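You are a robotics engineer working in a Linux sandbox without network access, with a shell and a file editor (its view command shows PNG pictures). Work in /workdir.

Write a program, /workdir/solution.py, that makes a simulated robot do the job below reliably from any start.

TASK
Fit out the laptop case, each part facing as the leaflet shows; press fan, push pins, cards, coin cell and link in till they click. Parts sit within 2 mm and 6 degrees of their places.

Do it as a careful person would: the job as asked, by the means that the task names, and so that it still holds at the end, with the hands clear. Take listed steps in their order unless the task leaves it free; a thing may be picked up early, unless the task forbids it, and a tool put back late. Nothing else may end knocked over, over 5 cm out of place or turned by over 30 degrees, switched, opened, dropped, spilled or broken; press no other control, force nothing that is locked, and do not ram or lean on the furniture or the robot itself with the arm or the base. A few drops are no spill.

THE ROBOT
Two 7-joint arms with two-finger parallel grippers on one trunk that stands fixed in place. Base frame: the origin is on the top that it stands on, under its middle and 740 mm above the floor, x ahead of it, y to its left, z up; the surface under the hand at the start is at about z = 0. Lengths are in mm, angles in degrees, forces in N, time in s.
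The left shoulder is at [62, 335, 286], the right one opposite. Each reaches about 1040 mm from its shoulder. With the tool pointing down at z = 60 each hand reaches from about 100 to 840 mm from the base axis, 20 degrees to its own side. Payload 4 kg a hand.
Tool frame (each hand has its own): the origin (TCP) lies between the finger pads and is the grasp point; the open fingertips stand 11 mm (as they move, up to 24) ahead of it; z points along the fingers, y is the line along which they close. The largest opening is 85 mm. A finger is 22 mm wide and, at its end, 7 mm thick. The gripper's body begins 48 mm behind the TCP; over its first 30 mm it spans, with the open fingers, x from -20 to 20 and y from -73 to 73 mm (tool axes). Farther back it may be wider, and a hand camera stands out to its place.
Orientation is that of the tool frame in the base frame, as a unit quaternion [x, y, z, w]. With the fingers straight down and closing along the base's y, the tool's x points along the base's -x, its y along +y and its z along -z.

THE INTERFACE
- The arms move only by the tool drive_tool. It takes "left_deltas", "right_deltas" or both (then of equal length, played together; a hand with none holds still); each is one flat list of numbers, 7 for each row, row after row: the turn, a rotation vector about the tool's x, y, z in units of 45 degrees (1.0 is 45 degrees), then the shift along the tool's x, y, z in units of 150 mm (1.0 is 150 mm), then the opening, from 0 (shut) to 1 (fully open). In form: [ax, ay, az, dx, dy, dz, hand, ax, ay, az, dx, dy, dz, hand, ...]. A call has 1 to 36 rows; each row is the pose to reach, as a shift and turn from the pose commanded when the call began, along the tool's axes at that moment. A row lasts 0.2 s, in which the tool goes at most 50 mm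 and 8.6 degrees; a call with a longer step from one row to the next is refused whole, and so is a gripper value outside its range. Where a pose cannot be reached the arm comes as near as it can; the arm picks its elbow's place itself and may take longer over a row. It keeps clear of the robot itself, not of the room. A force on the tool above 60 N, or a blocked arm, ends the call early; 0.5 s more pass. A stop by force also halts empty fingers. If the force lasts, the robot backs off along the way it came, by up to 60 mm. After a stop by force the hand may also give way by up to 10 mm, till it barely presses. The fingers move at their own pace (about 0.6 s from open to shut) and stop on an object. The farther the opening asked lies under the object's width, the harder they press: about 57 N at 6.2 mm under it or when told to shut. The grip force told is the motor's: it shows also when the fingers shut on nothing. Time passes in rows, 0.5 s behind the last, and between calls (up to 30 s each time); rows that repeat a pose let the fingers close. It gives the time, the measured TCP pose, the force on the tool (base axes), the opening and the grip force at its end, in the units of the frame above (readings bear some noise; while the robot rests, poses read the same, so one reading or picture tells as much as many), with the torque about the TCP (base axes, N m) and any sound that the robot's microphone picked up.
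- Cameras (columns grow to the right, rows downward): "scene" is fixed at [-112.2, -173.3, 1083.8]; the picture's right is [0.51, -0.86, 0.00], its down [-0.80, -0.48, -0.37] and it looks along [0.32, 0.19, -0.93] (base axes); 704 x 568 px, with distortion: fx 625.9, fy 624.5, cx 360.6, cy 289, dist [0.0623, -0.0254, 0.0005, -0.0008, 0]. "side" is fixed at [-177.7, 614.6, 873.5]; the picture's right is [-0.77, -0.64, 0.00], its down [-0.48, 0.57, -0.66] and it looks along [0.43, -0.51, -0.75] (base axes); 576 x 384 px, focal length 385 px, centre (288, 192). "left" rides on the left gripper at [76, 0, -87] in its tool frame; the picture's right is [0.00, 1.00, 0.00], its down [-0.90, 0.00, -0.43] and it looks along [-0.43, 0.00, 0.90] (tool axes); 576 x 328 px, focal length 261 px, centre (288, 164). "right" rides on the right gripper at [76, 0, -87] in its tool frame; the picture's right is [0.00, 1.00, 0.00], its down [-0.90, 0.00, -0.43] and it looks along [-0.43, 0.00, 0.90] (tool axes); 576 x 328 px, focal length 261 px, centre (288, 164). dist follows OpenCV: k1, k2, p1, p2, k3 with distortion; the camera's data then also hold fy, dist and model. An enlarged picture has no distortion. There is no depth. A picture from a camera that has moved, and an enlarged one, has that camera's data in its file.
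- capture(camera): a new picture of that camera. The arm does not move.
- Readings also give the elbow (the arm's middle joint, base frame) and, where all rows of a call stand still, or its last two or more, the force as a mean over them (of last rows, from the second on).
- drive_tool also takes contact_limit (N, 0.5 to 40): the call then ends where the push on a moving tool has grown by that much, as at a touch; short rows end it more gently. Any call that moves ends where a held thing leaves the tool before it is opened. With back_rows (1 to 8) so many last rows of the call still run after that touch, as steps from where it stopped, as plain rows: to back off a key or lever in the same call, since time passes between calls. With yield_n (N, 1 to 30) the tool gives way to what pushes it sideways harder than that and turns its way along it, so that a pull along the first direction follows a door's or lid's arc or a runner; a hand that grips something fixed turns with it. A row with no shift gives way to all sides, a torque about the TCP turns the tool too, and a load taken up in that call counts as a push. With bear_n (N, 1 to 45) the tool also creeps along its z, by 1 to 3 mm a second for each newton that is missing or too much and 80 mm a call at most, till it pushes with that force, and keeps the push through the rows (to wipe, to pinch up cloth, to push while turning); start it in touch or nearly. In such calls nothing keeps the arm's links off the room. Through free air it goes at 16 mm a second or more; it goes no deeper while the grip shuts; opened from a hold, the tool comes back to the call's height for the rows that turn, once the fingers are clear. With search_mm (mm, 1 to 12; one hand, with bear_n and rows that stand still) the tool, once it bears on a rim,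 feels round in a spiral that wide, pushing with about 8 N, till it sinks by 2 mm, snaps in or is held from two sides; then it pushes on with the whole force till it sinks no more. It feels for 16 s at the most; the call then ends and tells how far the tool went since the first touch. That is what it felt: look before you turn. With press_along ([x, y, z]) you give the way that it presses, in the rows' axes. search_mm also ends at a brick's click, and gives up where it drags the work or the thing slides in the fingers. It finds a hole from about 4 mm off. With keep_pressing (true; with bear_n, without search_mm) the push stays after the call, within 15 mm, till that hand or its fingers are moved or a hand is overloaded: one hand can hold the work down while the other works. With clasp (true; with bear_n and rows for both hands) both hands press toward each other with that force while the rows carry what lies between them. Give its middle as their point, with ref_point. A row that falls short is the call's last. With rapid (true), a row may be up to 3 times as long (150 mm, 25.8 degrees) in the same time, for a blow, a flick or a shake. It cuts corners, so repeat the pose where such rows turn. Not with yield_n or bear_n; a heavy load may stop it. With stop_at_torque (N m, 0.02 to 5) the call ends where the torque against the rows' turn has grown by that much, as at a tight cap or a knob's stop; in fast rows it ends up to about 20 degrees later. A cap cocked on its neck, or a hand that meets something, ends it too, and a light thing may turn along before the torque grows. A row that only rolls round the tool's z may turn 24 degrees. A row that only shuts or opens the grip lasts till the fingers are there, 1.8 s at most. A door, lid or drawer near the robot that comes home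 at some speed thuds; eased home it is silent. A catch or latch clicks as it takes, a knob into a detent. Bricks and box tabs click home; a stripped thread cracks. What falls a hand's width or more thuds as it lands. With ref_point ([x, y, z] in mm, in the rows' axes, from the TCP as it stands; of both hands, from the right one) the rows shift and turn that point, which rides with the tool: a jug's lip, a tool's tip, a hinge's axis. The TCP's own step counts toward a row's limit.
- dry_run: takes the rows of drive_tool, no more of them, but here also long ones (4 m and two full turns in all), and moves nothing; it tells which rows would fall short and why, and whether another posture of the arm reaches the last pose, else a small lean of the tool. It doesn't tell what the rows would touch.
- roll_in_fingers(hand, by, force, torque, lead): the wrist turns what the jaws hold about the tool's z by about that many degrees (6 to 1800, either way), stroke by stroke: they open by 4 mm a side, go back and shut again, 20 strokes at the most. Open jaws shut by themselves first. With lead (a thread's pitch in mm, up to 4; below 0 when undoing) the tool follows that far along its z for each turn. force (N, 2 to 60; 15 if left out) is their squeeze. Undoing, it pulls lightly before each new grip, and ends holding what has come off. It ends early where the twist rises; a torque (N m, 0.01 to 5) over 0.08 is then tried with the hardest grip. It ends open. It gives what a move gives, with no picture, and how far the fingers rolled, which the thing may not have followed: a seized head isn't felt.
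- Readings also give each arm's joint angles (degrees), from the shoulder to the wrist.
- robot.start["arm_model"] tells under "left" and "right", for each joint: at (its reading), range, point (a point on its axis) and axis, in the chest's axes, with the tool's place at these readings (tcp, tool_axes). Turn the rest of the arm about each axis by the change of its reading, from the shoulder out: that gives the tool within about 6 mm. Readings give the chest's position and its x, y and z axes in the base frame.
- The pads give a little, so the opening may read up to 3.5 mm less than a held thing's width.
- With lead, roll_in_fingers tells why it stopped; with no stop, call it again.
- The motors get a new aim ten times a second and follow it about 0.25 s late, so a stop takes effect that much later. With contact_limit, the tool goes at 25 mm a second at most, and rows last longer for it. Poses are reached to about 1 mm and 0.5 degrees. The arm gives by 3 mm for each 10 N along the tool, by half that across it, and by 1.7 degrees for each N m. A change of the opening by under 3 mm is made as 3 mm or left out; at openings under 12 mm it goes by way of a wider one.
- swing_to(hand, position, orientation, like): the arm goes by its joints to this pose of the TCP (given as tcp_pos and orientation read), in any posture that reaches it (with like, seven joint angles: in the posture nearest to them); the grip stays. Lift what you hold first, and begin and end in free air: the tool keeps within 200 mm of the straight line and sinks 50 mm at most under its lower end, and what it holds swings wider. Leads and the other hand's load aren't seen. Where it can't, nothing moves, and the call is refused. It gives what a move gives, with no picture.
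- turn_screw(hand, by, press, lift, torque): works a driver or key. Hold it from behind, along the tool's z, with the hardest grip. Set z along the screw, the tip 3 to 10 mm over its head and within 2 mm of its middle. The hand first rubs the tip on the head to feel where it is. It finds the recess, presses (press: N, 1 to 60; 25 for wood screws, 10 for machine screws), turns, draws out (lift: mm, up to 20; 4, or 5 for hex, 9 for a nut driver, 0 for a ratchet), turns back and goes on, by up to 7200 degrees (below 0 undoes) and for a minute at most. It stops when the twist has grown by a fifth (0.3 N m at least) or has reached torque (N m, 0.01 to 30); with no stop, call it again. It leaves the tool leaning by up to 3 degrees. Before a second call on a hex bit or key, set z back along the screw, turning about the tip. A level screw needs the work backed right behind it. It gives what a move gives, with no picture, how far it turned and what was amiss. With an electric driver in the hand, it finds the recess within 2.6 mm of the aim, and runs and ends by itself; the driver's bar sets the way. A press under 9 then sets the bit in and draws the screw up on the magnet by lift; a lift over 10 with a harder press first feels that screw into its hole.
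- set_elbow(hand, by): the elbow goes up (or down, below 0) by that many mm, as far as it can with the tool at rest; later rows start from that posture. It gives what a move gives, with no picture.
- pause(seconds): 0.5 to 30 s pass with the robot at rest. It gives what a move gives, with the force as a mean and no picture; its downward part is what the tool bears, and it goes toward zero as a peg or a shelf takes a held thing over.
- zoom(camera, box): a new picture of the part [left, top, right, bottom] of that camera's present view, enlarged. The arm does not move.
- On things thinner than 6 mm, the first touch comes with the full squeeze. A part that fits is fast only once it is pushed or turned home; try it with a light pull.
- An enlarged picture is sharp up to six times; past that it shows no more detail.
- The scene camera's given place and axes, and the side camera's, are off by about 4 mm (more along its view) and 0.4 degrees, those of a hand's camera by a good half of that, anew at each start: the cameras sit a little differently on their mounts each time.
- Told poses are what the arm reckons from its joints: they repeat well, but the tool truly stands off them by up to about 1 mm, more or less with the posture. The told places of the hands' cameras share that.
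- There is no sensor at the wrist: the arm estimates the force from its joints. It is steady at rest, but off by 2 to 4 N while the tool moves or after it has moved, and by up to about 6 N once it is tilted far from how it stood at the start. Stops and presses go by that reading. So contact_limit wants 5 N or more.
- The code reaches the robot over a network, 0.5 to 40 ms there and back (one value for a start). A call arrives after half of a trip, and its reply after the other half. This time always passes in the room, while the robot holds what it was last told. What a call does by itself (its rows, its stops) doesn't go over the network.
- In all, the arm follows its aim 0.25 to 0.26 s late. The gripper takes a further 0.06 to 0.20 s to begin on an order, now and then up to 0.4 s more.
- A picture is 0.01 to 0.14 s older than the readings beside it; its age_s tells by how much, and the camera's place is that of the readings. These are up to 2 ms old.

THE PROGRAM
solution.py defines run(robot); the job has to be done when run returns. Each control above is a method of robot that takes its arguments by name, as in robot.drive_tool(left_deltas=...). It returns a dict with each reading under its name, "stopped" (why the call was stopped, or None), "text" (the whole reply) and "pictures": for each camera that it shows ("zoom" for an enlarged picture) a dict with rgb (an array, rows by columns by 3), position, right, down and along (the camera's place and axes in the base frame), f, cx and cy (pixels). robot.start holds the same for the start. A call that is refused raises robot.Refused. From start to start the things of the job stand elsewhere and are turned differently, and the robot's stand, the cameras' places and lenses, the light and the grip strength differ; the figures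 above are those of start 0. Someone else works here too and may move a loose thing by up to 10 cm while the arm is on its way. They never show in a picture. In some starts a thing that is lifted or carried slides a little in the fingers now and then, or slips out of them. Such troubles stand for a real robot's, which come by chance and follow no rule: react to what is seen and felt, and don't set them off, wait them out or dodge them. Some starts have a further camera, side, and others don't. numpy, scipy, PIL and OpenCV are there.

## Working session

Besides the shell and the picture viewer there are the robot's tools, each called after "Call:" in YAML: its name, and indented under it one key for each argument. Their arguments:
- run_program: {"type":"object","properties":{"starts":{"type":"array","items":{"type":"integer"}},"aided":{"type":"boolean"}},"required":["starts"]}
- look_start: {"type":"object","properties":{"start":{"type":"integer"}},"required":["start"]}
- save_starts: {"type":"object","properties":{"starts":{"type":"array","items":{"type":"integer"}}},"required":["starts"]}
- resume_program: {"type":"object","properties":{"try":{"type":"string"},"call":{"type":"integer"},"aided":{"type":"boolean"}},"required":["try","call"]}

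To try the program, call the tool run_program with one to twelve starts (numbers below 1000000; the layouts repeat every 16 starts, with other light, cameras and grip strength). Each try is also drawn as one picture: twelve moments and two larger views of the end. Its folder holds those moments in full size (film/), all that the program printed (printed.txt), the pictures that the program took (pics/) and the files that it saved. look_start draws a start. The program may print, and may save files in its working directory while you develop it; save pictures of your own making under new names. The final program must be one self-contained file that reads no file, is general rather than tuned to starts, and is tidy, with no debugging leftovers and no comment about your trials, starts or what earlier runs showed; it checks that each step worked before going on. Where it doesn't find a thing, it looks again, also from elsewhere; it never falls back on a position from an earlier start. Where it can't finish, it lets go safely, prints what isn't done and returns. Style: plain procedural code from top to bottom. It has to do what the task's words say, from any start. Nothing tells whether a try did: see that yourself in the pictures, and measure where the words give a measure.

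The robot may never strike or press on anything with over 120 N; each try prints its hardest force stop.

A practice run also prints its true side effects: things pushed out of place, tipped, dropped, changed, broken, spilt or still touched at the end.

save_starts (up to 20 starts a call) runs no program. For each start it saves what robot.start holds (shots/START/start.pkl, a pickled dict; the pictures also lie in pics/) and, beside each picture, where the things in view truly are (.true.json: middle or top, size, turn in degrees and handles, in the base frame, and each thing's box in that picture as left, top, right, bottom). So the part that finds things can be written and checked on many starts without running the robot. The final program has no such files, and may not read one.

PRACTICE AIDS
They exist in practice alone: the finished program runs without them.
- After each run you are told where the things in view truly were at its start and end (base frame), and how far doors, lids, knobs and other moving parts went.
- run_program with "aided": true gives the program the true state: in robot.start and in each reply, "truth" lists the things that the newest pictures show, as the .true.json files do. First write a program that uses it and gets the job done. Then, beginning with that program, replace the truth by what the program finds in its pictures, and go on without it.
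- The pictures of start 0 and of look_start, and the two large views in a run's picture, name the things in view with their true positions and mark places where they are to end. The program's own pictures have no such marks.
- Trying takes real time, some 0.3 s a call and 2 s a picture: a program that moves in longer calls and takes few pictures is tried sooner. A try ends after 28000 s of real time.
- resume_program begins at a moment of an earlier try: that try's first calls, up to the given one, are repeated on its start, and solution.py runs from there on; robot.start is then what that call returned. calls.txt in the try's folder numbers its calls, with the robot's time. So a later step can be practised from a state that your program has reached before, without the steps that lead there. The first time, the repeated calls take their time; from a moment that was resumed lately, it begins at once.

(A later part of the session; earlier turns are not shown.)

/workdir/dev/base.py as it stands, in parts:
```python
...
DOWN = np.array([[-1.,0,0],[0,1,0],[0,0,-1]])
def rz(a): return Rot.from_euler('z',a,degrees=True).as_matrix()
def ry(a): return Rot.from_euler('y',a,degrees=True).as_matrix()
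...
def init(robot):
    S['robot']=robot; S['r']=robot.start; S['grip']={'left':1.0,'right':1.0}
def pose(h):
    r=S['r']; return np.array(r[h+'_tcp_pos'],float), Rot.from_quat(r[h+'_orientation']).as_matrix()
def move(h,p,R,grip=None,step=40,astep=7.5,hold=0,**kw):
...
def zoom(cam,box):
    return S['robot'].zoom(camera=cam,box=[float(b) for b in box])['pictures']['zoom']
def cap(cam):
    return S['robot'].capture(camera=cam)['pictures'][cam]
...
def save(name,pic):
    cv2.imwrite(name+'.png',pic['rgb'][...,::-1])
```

View /workdir/runs/002_start0/pics/013_zoom.png

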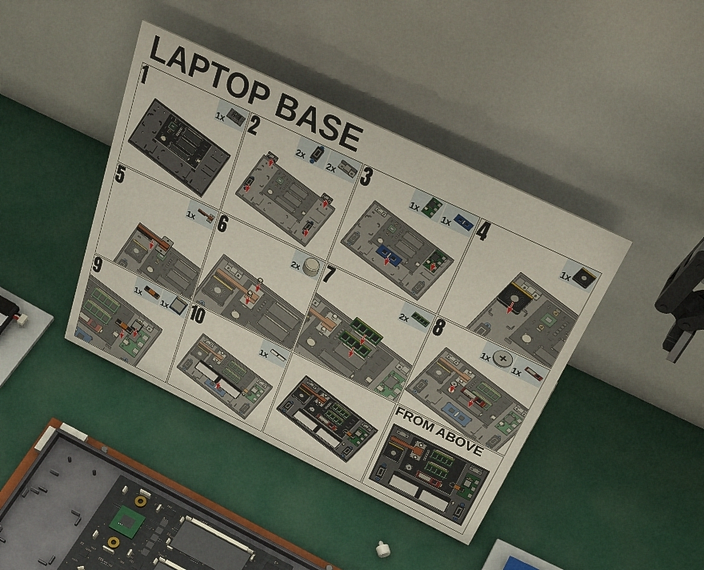

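View /workdir/runs/002_start0/pics/014_zoom.png

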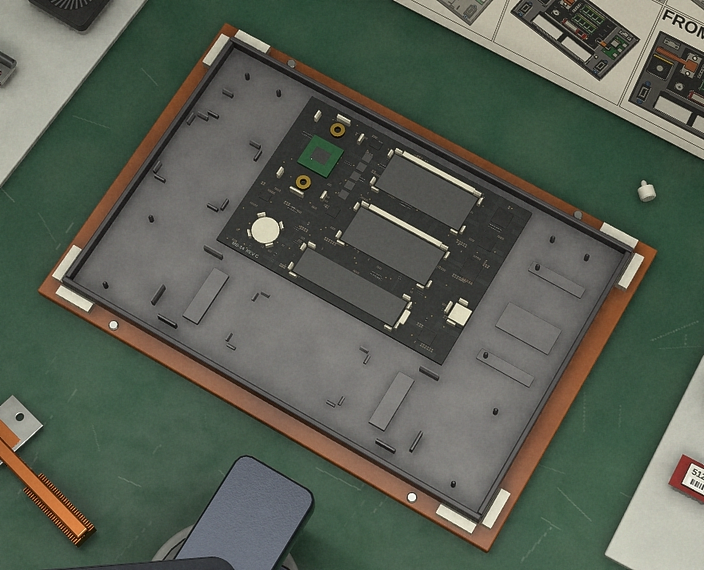

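View /workdir/runs/002_start0/pics/015_zoom.png

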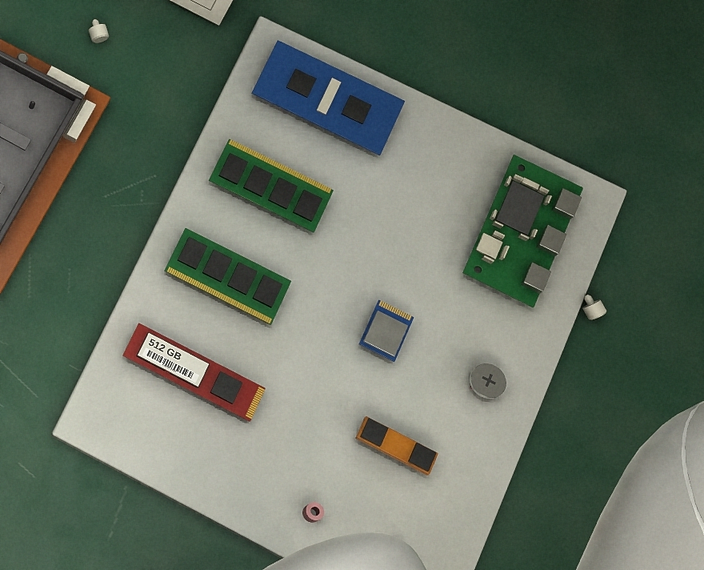

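View /workdir/runs/002_start0/pics/016_zoom.png

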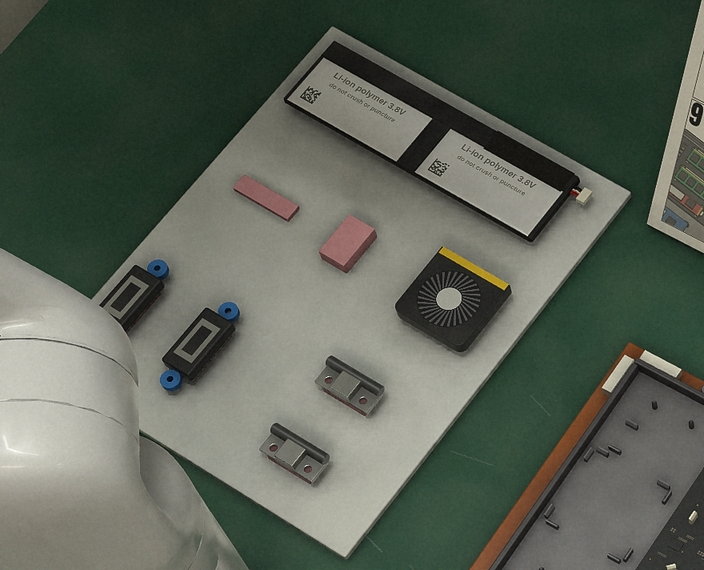

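View /workdir/runs/002_start0/film.png

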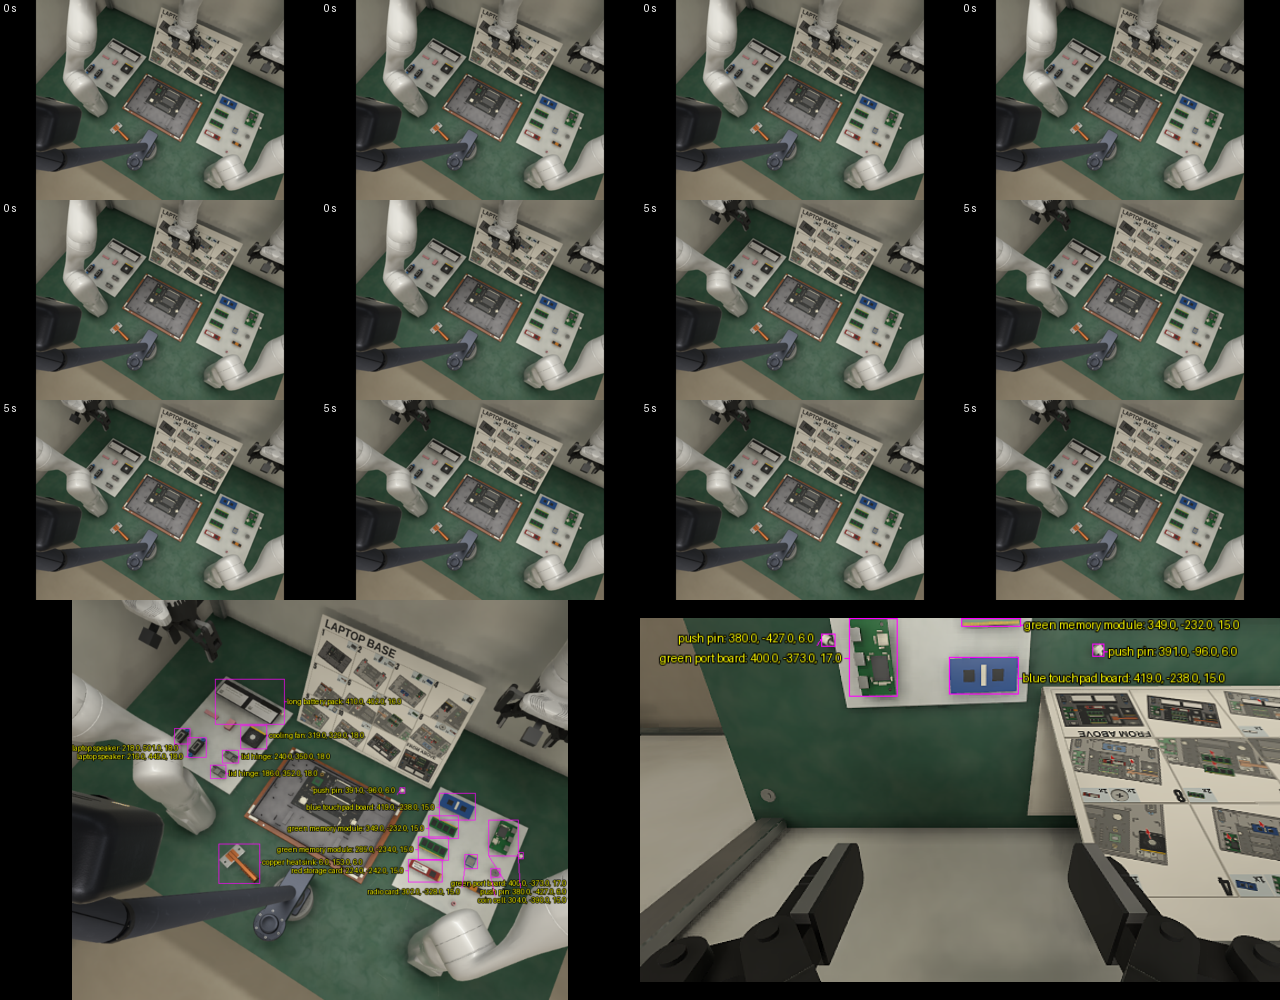

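```bash
cd /workdir; cat > dev/e2.py <<'E'
def run(robot):
    init(robot)
    r=move('left',[300,400,350],DOWN)
    # scene zoom of each panel
    H=cv2.getPerspectiveTransform(np.float32([[0,0],[4,0],[4,3],[0,3]]),np.float32([[141,62],[603,272],[467,535],[70,338]]))
    for i in range(3):
        for j in range(4):
            u,v=cv2.perspectiveTransform(np.float32([[[j+.5,i+.5]]]),H)[0,0]
            u=(u-152.9)/1332*625.9*1.01+360.6; v=(v-588.6)/1332*625.9*1.01+289
            z=zoom('scene',[u-45,max(0,v-36),u+45,max(0,v-36)+72])
            save(f'leaf_{i*4+j+1}',z)
    for y in (170,70,-30):
        r=move('left',[440,y,230],ry(-15)@DOWN)
        p=cap('left'); save(f'hand_{y}',p)
        for i in range(4):
            for j in range(2):
                z=zoom('left',[288-96+j*96-10,10+i*70,288+j*96+10,10+i*70+70])
E
cat dev/base.py dev/e2.py > solution.py
```

```text
(no output)
```

Call:
run_program:
  starts: [0]
  aided: true

```text
start 0: the program ran to its end; ended at 11 s after 43 calls; force stops 0; side effects: none; picture: runs/003_start0/film.png
truly, at the start (base frame, mm): blue touchpad board middle [419.0, -238.0, 15.0], turned -88.0 degrees; long battery pack middle [410.0, 402.0, 16.0], turned -92.0 degrees; laptop speaker middle [218.0, 501.0, 18.0], turned -92.0 degrees; lid hinge middle [240.0, 350.0, 18.0], turned -92.0 degrees; laptop speaker middle [216.0, 445.0, 18.0], turned -92.0 degrees; lid hinge middle [186.0, 352.0, 18.0], turned -92.0 degrees; copper heat sink middle [6.0, 153.0, 6.0], turned 76.0 degrees; green port board middle [400.0, -373.0, 17.0], turned -88.0 degrees; cooling fan middle [319.0, 329.0, 18.0], turned -92.0 degrees; push pin middle [391.0, -96.0, 6.0], turned 44.0 degrees; push pin middle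 [380.0, -427.0, 6.0], turned -64.0 degrees; green memory module middle [349.0, -232.0, 15.0], turned -88.0 degrees; green memory module middle [285.0, -234.0, 15.0], turned 92.0 degrees; red storage card middle [224.0, -242.0, 15.0], turned -88.0 degrees; coin cell middle [304.0, -390.0, 15.0], turned -88.0 degrees; radio card middle [302.0, -328.0, 15.0], turned -88.0 degrees
truly, at the end (base frame, mm): blue touchpad board middle [419.0, -238.0, 15.0], turned -88.0 degrees; long battery pack middle [410.0, 402.0, 16.0], turned -92.0 degrees; laptop speaker middle [218.0, 501.0, 18.0], turned -92.0 degrees; lid hinge middle [240.0, 350.0, 18.0], turned -92.0 degrees; laptop speaker middle [216.0, 445.0, 18.0], turned -92.0 degrees; lid hinge middle [186.0, 352.0, 18.0], turned -92.0 degrees; copper heat sink middle [6.0, 153.0, 6.0], turned 76.0 degrees; green port board middle [400.0, -373.0, 17.0], turned -88.0 degrees; cooling fan middle [319.0, 329.0, 18.0], turned -92.0 degrees; push pin middle [391.0, -96.0, 6.0], turned 44.0 degrees; push pin middle [380.0, -427.0, 6.0], turned -64.0 degrees; green memory module middle [349.0, -232.0, 15.0], turned -88.0 degrees; green memory module middle [285.0, -234.0, 15.0], turned 92.0 degrees; red storage card middle [224.0, -242.0, 15.0], turned -88.0 degrees; coin cell middle [304.0, -390.0, 15.0], turned -88.0 degrees; radio card middle [302.0, -328.0, 15.0], turned -88.0 degrees
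```

```bash
cd /workdir/runs/003_start0; ls; python3 -c "
import cv2,numpy as np
ims=[]
for i in range(1,13):
    im=cv2.imread(f'leaf_{i}.png')
    M=cv2.getRotationMatrix2D((352,282),26,1.15)
    ims.append(cv2.warpAffine(im,M,(704,564),flags=cv2.INTER_CUBIC))
for k in range(3):
    a=ims[4*k:4*k+4]
    cv2.imwrite(f'/tmp/l{k}.png',np.vstack([np.hstack(a[:2]),np.hstack(a[2:])]))
"
```

```text
calls.txt
film
film.png
hand_-30.png
hand_170.png
hand_70.png
leaf_1.png
leaf_10.png
leaf_11.png
leaf_12.png
leaf_2.png
leaf_3.png
leaf_4.png
leaf_5.png
leaf_6.png
leaf_7.png
leaf_8.png
leaf_9.png
pics
printed.txt
solution.py
```

View /tmp/l0.png

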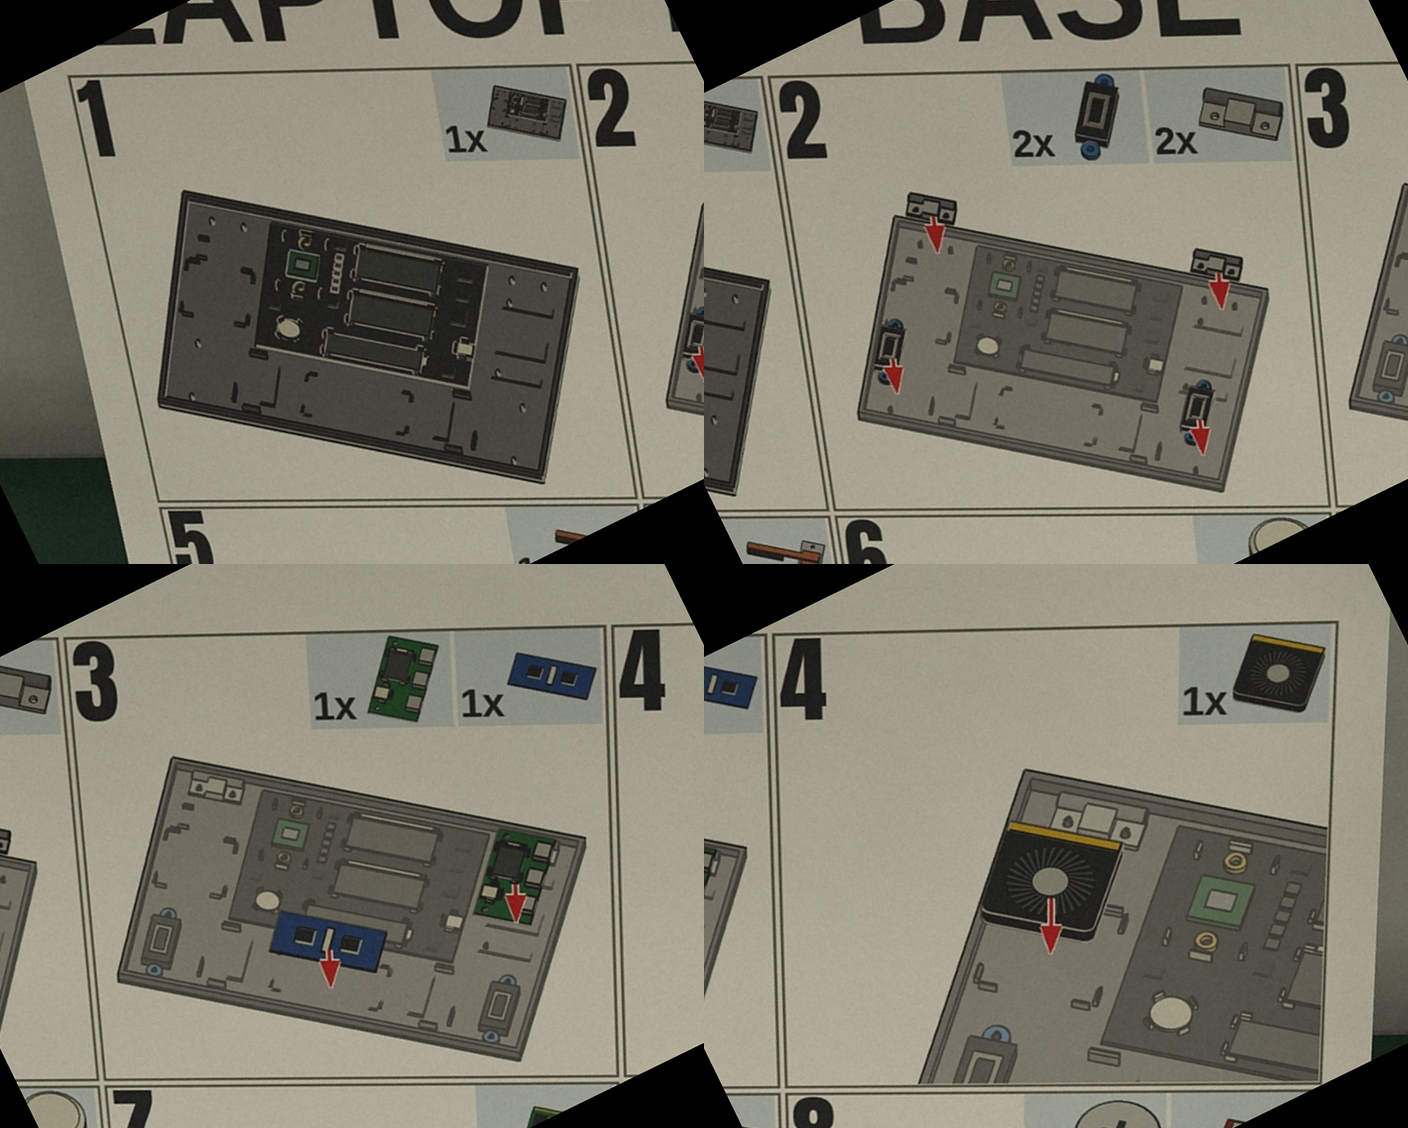

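View /tmp/l1.png

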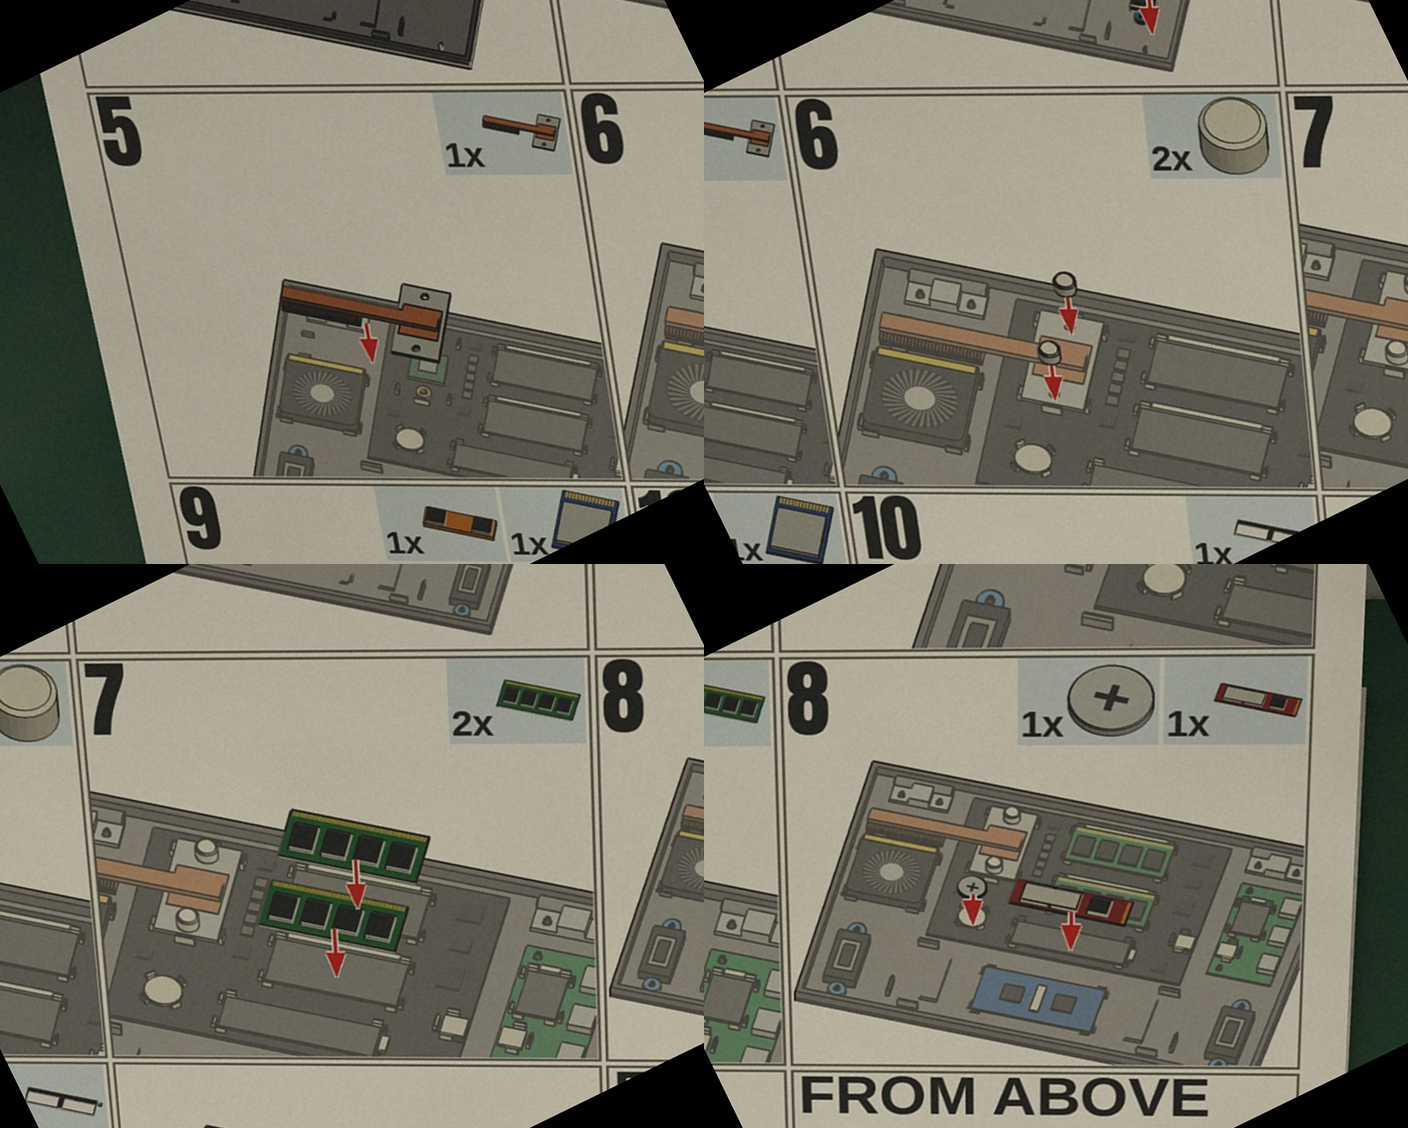

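View /tmp/l2.png

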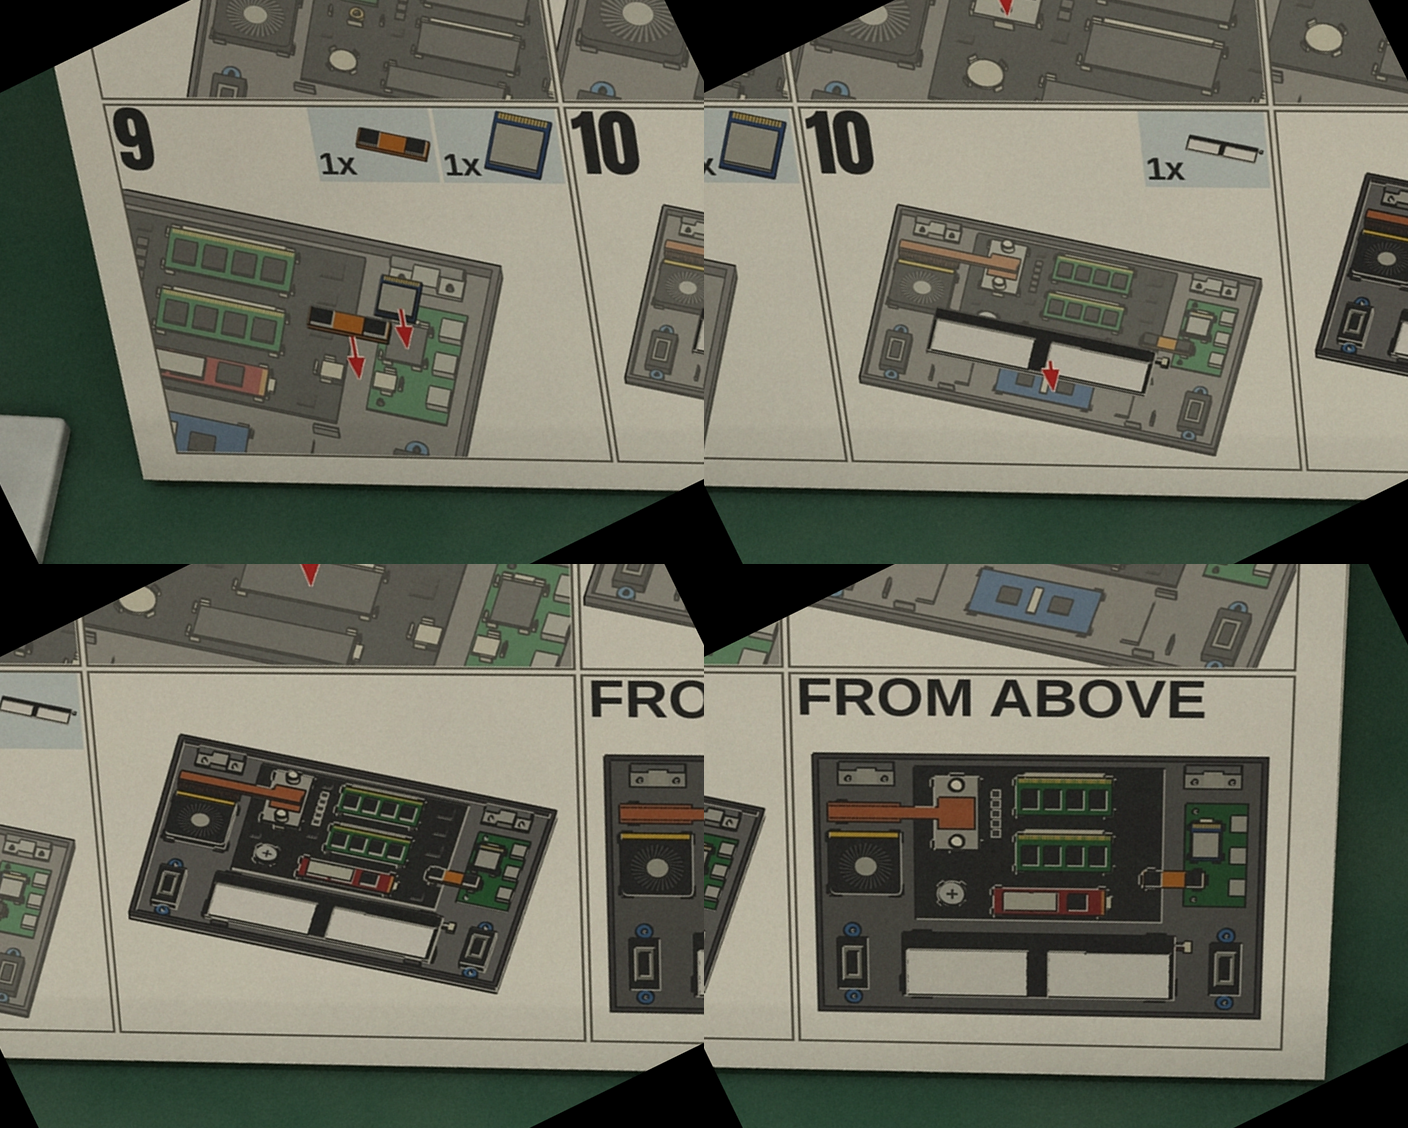

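Call:
save_starts:
  starts: [16,17,18,19,20,21,22,23,24,25,26,27,28,29,30,31,32,35,42,1000]

```text
shots/16: start.pkl, pics/000_scene.true.json, pics/000_right.true.json, pics/000_left.true.json, pics/000_side.true.json
shots/17: start.pkl, pics/000_scene.true.json, pics/000_right.true.json, pics/000_left.true.json, pics/000_side.true.json
shots/18: start.pkl, pics/000_scene.true.json, pics/000_right.true.json, pics/000_left.true.json, pics/000_side.true.json
shots/19: start.pkl, pics/000_scene.true.json, pics/000_right.true.json, pics/000_left.true.json, pics/000_side.true.json
shots/20: start.pkl, pics/000_scene.true.json, pics/000_right.true.json, pics/000_left.true.json, pics/000_side.true.json
shots/21: start.pkl, pics/000_scene.true.json, pics/000_right.true.json, pics/000_left.true.json, pics/000_side.true.json
shots/22: start.pkl, pics/000_scene.true.json, pics/000_right.true.json, pics/000_left.true.json, pics/000_side.true.json
shots/23: start.pkl, pics/000_scene.true.json, pics/000_right.true.json, pics/000_left.true.json, pics/000_side.true.json
shots/24: start.pkl, pics/000_scene.true.json, pics/000_right.true.json, pics/000_left.true.json, pics/000_side.true.json
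shots/25: start.pkl, pics/000_scene.true.json, pics/000_right.true.json, pics/000_left.true.json, pics/000_side.true.json
shots/26: start.pkl, pics/000_scene.true.json, pics/000_right.true.json, pics/000_left.true.json, pics/000_side.true.json
shots/27: start.pkl, pics/000_scene.true.json, pics/000_right.true.json, pics/000_left.true.json, pics/000_side.true.json
shots/28: start.pkl, pics/000_scene.true.json, pics/000_right.true.json, pics/000_left.true.json, pics/000_side.true.json
shots/29: start.pkl, pics/000_scene.true.json, pics/000_right.true.json, pics/000_left.true.json, pics/000_side.true.json
shots/30: start.pkl, pics/000_scene.true.json, pics/000_right.true.json, pics/000_left.true.json, pics/000_side.true.json
shots/31: start.pkl, pics/000_scene.true.json, pics/000_right.true.json, pics/000_left.true.json, pics/000_side.true.json
shots/32: start.pkl, pics/000_scene.true.json, pics/000_right.true.json, pics/000_left.true.json, pics/000_side.true.json
shots/35: start.pkl, pics/000_scene.true.json, pics/000_right.true.json, pics/000_left.true.json, pics/000_side.true.json
shots/42: start.pkl, pics/000_scene.true.json, pics/000_right.true.json, pics/000_left.true.json, pics/000_side.true.json
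shots/1000: start.pkl, pics/000_scene.true.json, pics/000_right.true.json, pics/000_left.true.json, pics/000_side.true.json
```

```bash
cd /workdir; cat > /tmp/lst.py <<'E'
import json,glob,sys,pickle,os
for s in sorted(map(int,os.listdir('shots')),key=lambda s:(s%16,s)):
    seen={}
    for f in glob.glob(f'shots/{s}/pics/*.true.json'):
        for t in json.load(open(f))['things']:
            seen[(t['name'],tuple(t['centre']))]=t
    d=pickle.load(open(f'shots/{s}/start.pkl','rb'))
    print(s,'side' in d['pictures'],round(d['pictures']['left']['f']),round(d['pictures']['right']['f']),'dist' in d['pictures']['left'],[(k[0][:4],[int(x) for x in k[1]],int(seen[k]['yaw']),seen[k]['tilt']) for k in sorted(seen) if k[0] in('push pin','copper heat sink')],[int(seen[k]['yaw']) for k in sorted(seen) if 'memory' in k[0]])
E
python3 /tmp/lst.py
```

```text
0 True 261 261 False [('copp', [6, 153, 6], 76, 6), ('push', [380, -427, 6], -64, 100), ('push', [391, -96, 6], 44, 90)] [92, -88]
16 True 261 261 False [('copp', [6, 153, 6], 76, 6), ('push', [380, -427, 6], -64, 100), ('push', [391, -96, 6], 44, 90)] [92, -88]
32 True 261 261 False [('copp', [6, 153, 6], 76, 6), ('push', [380, -427, 6], -64, 100), ('push', [391, -96, 6], 44, 90)] [92, -88]
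1 True 261 261 False [('copp', [250, 592, 16], -78, 0), ('push', [437, -259, 6], 41, 90), ('push', [494, -294, 6], -26, 90)] [90, -90]
17 True 261 261 False [('copp', [250, 592, 16], -78, 0), ('push', [437, -259, 6], 41, 90), ('push', [494, -294, 6], -26, 90)] [90, -90]
2 True 261 261 False [('copp', [390, 467, 12], -85, 2), ('push', [39, -162, 6], -133, 90), ('push', [553, -472, 6], 79, 90)] [90, -90]
18 True 261 261 False [('copp', [390, 467, 12], -85, 2), ('push', [39, -162, 6], -133, 90), ('push', [553, -472, 6], 79, 90)] [90, -90]
3 True 261 261 False [('copp', [30, 149, 6], 99, 6), ('push', [438, -189, 6], 107, 90)] [93, -87]
19 True 261 261 False [('copp', [30, 149, 6], 99, 6), ('push', [271, -531, 6], -57, 90), ('push', [438, -189, 6], 107, 90)] [93, -87]
35 True 261 261 False [('copp', [30, 149, 6], 99, 6), ('push', [438, -189, 6], 107, 90)] [93, -87]
4 True 261 261 False [('copp', [270, 637, 15], -105, 17), ('push', [156, -256, 12], 54, 90), ('push', [322, -194, 12], 116, 90)] [85, -95]
20 True 261 261 False [('copp', [270, 637, 15], -105, 17), ('push', [156, -256, 12], 54, 90), ('push', [322, -194, 12], 116, 90)] [85, -95]
5 True 261 261 False [('copp', [256, 193, 16], -92, 0), ('push', [490, -386, 6], 110, 90), ('push', [532, -433, 6], 109, 90)] [89, -91]
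21 True 261 261 False [('copp', [256, 193, 16], -92, 0), ('push', [490, -386, 6], 110, 90), ('push', [532, -433, 6], 109, 90)] [89, -91]
6 True 261 261 False [('copp', [330, 504, 16], -94, 0), ('push', [231, -288, 12], -165, 90), ('push', [464, -415, 6], -111, 90)] [89, -91]
22 True 261 261 False [('copp', [330, 504, 16], -94, 0), ('push', [231, -288, 12], -165, 90), ('push', [464, -415, 6], -111, 90)] [89, -91]
7 True 261 261 False [('copp', [129, 622, 6], -166, 6), ('push', [119, -160, 6], -30, 90), ('push', [329, -414, 6], -141, 90)] [88, -92]
23 True 261 261 False [('copp', [129, 622, 6], -166, 6), ('push', [119, -160, 6], -30, 90), ('push', [329, -414, 6], -141, 90)] [88, -92]
8 True 261 261 False [('copp', [357, 247, 16], -89, 10), ('push', [174, -648, 12], 98, 90), ('push', [576, -640, 6], -122, 90)] [69, -111]
24 True 261 261 False [('copp', [357, 247, 16], -89, 10), ('push', [174, -648, 12], 98, 90), ('push', [576, -640, 6], -122, 90)] [69, -111]
1000 True 261 261 False [('copp', [357, 247, 16], -89, 10), ('push', [174, -648, 12], 98, 90), ('push', [576, -640, 6], -122, 90)] [69, -111]
9 True 261 261 False [('copp', [327, 614, 16], -78, 0), ('push', [494, -264, 6], 19, 90)] [101, -79]
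25 True 261 261 False [('copp', [327, 614, 16], -78, 0), ('push', [207, -344, 6], -146, 90), ('push', [494, -264, 6], 19, 90)] [101, -79]
10 True 261 261 False [('copp', [507, 533, 6], 81, 6), ('push', [129, -221, 7], 133, 180)] [76, -104]
26 True 261 261 False [('copp', [507, 533, 6], 81, 6), ('push', [129, -221, 7], 133, 180)] [76, -104]
42 True 261 261 False [('copp', [507, 533, 6], 81, 6), ('push', [47, -147, 6], -137, 90), ('push', [129, -221, 7], 133, 180)] [76, -104]
11 True 261 261 False [('copp', [303, 472, 16], -81, 0), ('push', [43, -212, 6], -59, 90), ('push', [296, -302, 12], 6, 90)] [90, -90]
27 True 261 261 False [('copp', [303, 472, 16], -81, 0), ('push', [43, -212, 6], -59, 90), ('push', [296, -302, 12], 6, 90)] [90, -90]
12 True 261 261 False [('copp', [142, 599, 6], -17, 6), ('push', [139, -32, 6], -9, 90), ('push', [439, -13, 6], -32, 90)] [94, -86]
28 True 261 261 False [('copp', [143, 599, 6], -17, 6), ('push', [139, -32, 6], -9, 90), ('push', [439, -13, 6], -32, 90)] [94, -86]
13 True 261 261 False [('copp', [253, 177, 16], -95, 0), ('push', [121, -580, 6], -86, 90), ('push', [439, -713, 6], -7, 90)] [90, -90]
29 True 261 261 False [('copp', [253, 177, 16], -95, 0), ('push', [438, -713, 6], -7, 90)] [90, -90]
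14 True 261 261 False [('copp', [296, 598, 16], -78, 0), ('push', [125, -37, 6], 20, 90), ('push', [210, -193, 12], -117, 90)] [89, -91]
30 True 261 261 False [('copp', [296, 598, 16], -78, 0), ('push', [125, -37, 6], 20, 90), ('push', [210, -193, 12], -117, 90)] [89, -91]
15 True 261 261 False [('copp', [390, 208, 16], -93, 0), ('push', [340, -404, 6], 81, 90), ('push', [520, -555, 6], 103, 90)] [84, -96]
31 True 261 261 False [('copp', [390, 208, 16], -93, 0), ('push', [340, -404, 6], 81, 90), ('push', [520, -555, 6], 103, 90)] [84, -96]
```

```bash
cd /workdir; cat > dev/util.py <<'E'
import numpy as np, cv2, json, glob, pickle, os
from scipy.spatial.transform import Rotation as Rot
def load(path):
    d=json.load(open(path[:-4]+'.json'))
    for k in('position','right','down','along'): d[k]=np.array(d[k],float)
    d['rgb']=cv2.imread(path)[...,::-1].copy()
    return d
def proj(pic,P):
    d=np.asarray(P,float)-pic['position']
    z=d@pic['along']; x=d@pic['right']/z; y=d@pic['down']/z
    if 'dist' in pic:
        k1,k2,p1,p2,k3=pic['dist']; r2=x*x+y*y; s=1+k1*r2+k2*r2**2+k3*r2**3
        x,y=x*s+2*p1*x*y+p2*(r2+2*x*x), y*s+p1*(r2+2*y*y)+2*p2*x*y
    return np.stack([pic['cx']+pic['f']*x,pic['cy']+pic.get('fy',pic['f'])*y],-1)
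def back(pic,uv,z):
    uv=np.asarray(uv,float)
    x=(uv[...,0]-pic['cx'])/pic['f']; y=(uv[...,1]-pic['cy'])/pic.get('fy',pic['f'])
    d=pic['along']+x[...,None]*pic['right']+y[...,None]*pic['down']
    return pic['position']+d*((z-pic['position'][2])/d[...,2])[...,None]
def show(path,rgb): cv2.imwrite(path,np.ascontiguousarray(rgb[...,::-1]))
def sheet(ims,cols):
    h=max(i.shape[0] for i in ims); w=max(i.shape[1] for i in ims)
    rows=(len(ims)+cols-1)//cols; out=np.zeros((rows*h,cols*w,3),np.uint8)
    for k,i in enumerate(ims): out[k//cols*h:k//cols*h+i.shape[0],k%cols*w:k%cols*w+i.shape[1]]=i
    return out
E
python3 -c "
import sys; sys.path.insert(0,'dev')
from util import *
p=load('runs/002_start0/pics/014_zoom.png'); print(p['f'],p['cx'],p['cy'])
c=back(p,[[226,24],[657,252],[485,550],[38,291]],8); print(c,c.mean(0),np.linalg.norm(c-np.roll(c,1,0),axis=1)); d=c[0]-c[1]; print(np.degrees(np.arctan2(d[1],d[0])))
"
cat > dev/e3.py <<'E'
def aim(h,P,dist,yaw,tilt=0,off=0):
    """camera at 'dist' from P, P seen 'off' degrees above the optical axis"""
    R=rz(yaw)@ry(tilt)@DOWN
    a=np.radians(25.46-off)
    d=R@np.array([-np.sin(a),0,np.cos(a)])
    return move(h,np.array(P)-d*dist-R@np.array([76,0,-87]),R)
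def zat(cam,pic,P,k):
    u,v=proj(pic,P); w,hh=288/k,164/k
    u=np.clip(u,w,576-w); v=np.clip(v,hh,328-hh)
    return zoom(cam,[u-w,v-hh,u+w,v+hh])
def run(robot):
    init(robot)
    C=np.array([270,68,10.])
    log=[]
    for yaw,tilt,off in ((0,10,15),(-90,10,15),(-170,0,15),(45,0,15)):
      for dy in (100,0,-100):
        P=C+[0,dy,0]
        r=aim('left',P,270,yaw,tilt,off); print(yaw,dy,r['stopped'],r['left_tcp_pos'],r['left_joint angles'])
        pic=cap('left'); log.append(('cap',yaw,dy,pic,pose('left')))
        for ex in (-70,0,70):
            z=zat('left',pic,P+[ex,0,0],3 if yaw in(0,-170) else 2.4); log.append(('z',yaw,dy,z,pose('left')))
    pickle.dump(log,open('log.pkl','wb'))
E
cat dev/base.py dev/e3.py > solution.py
```

```text
1696.9 353.3 241.5
[[ 357.69399938  213.59478823    8.        ]
 [ 358.97475084 -133.46117976    8.        ]
 [ 120.6555707  -132.16681688    8.        ]
 [ 119.56414352  212.77473451    8.        ]] [239.22211611  40.18538152   8.        ] [238.13126788 347.05833118 238.3226951  344.94327808]
90.21143944312576
```

```bash
cd /workdir; sed -i 's/C=np.array(\[270,68,10.\])/C=np.array([239,40,10.])/; s/for dy in (100,0,-100)/for dy in (110,0,-110)/' dev/e3.py; cat dev/base.py dev/e3.py > solution.py
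```

```text
(no output)
```

Call:
run_program:
  starts: [0]

```text
start 0: the program ran to its end; ended at 19 s after 60 calls; force stops 0; side effects: none; picture: runs/005_start0/film.png
truly, at the start (base frame, mm): blue touchpad board middle [419.0, -238.0, 15.0], turned -88.0 degrees; long battery pack middle [410.0, 402.0, 16.0], turned -92.0 degrees; laptop speaker middle [218.0, 501.0, 18.0], turned -92.0 degrees; lid hinge middle [240.0, 350.0, 18.0], turned -92.0 degrees; laptop speaker middle [216.0, 445.0, 18.0], turned -92.0 degrees; lid hinge middle [186.0, 352.0, 18.0], turned -92.0 degrees; copper heat sink middle [6.0, 153.0, 6.0], turned 76.0 degrees; green port board middle [400.0, -373.0, 17.0], turned -88.0 degrees; cooling fan middle [319.0, 329.0, 18.0], turned -92.0 degrees; push pin middle [391.0, -96.0, 6.0], turned 44.0 degrees; push pin middle [380.0, -427.0, 6.0], turned -64.0 degrees; green memory module middle [349.0, -232.0, 15.0], turned -88.0 degrees; green memory module middle [285.0, -234.0, 15.0], turned 92.0 degrees; red storage card middle [224.0, -242.0, 15.0], turned -88.0 degrees; coin cell middle [304.0, -390.0, 15.0], turned -88.0 degrees; radio card middle [302.0, -328.0, 15.0], turned -88.0 degrees
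truly, at the end (base frame, mm): blue touchpad board middle [419.0, -238.0, 15.0], turned -88.0 degrees; long battery pack middle [410.0, 402.0, 16.0], turned -92.0 degrees; laptop speaker middle [218.0, 501.0, 18.0], turned -92.0 degrees; lid hinge middle [240.0, 350.0, 18.0], turned -92.0 degrees; laptop speaker middle [216.0, 445.0, 18.0], turned -92.0 degrees; lid hinge middle [186.0, 352.0, 18.0], turned -92.0 degrees; copper heat sink middle [6.0, 153.0, 6.0], turned 76.0 degrees; green port board middle [400.0, -373.0, 17.0], turned -88.0 degrees; cooling fan middle [319.0, 329.0, 18.0], turned -92.0 degrees; push pin middle [391.0, -96.0, 6.0], turned 44.0 degrees; push pin middle [380.0, -427.0, 6.0], turned -64.0 degrees; green memory module middle [349.0, -232.0, 15.0], turned -88.0 degrees; green memory module middle [285.0, -234.0, 15.0], turned 92.0 degrees; red storage card middle [224.0, -242.0, 15.0], turned -88.0 degrees; coin cell middle [304.0, -390.0, 15.0], turned -88.0 degrees; radio card middle [302.0, -328.0, 15.0], turned -88.0 degrees
0 110 None [296.1, 150.1, 180.7] [10.2, 16.4, -26.5, 116.4, 1.7, 56.6, 142.8]
0 0 None [297.4, 40.9, 181.0] [25.6, 24.9, -26.5, 104.0, 3.8, 60.0, 127.4]
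0 -110 None [296.7, -71.4, 181.6] [37.7, 35.1, -26.4, 86.9, 6.4, 66.4, 116.8]
-90 110 None [238.1, 93.2, 180.3] [9.2, 30.6, -68.9, 115.6, 33.3, 67.3, 175.1]
-90 0 None [238.6, -18.4, 181.0] [26.3, 43.5, -67.4, 97.8, 40.3, 78.5, 165.9]
-90 -110 None [239.4, -126.8, 181.2] [41.8, 52.0, -61.5, 76.1, 43.2, 87.5, 167.7]
-170 110 None [219.7, 54.7, 186.2] [21.7, 80.5, -123.6, 116.9, 62.8, 117.3, 175.3]
-170 0 None [219.5, 54.2, 186.2] [21.8, 80.5, -123.3, 116.6, 62.7, 117.4, 175.4]
-170 -110 None [218.7, 53.7, 186.3] [22.0, 80.5, -123.4, 116.6, 62.7, 117.4, 175.7]
45 110 None [217.2, 54.2, 186.1] [22.1, 80.4, -123.3, 116.8, 62.6, 117.2, 175.4]
45 0 None [216.9, 55.1, 185.0] [22.0, 80.4, -123.5, 117.5, 62.7, 117.0, 175.4]
45 -110 None [215.9, 54.5, 185.4] [22.3, 80.4, -123.5, 117.5, 62.7, 117.1, 175.7]
```

```bash
cd /workdir; ls runs
```

```text
002_start0
003_start0
005_start0
```

```bash
cd /workdir; python3 -c "
import sys; sys.path.insert(0,'dev')
from util import *
L=pickle.load(open('runs/005_start0/log.pkl','rb'))
z=[l[3]['rgb'][::-1,::-1] for l in L if l[0]=='z' and l[1]==0]
show('/tmp/a.png',sheet([z[i] for i in (2,5,8,1,4,7,0,3,6)],3))
"
```

```text
(no output)
```

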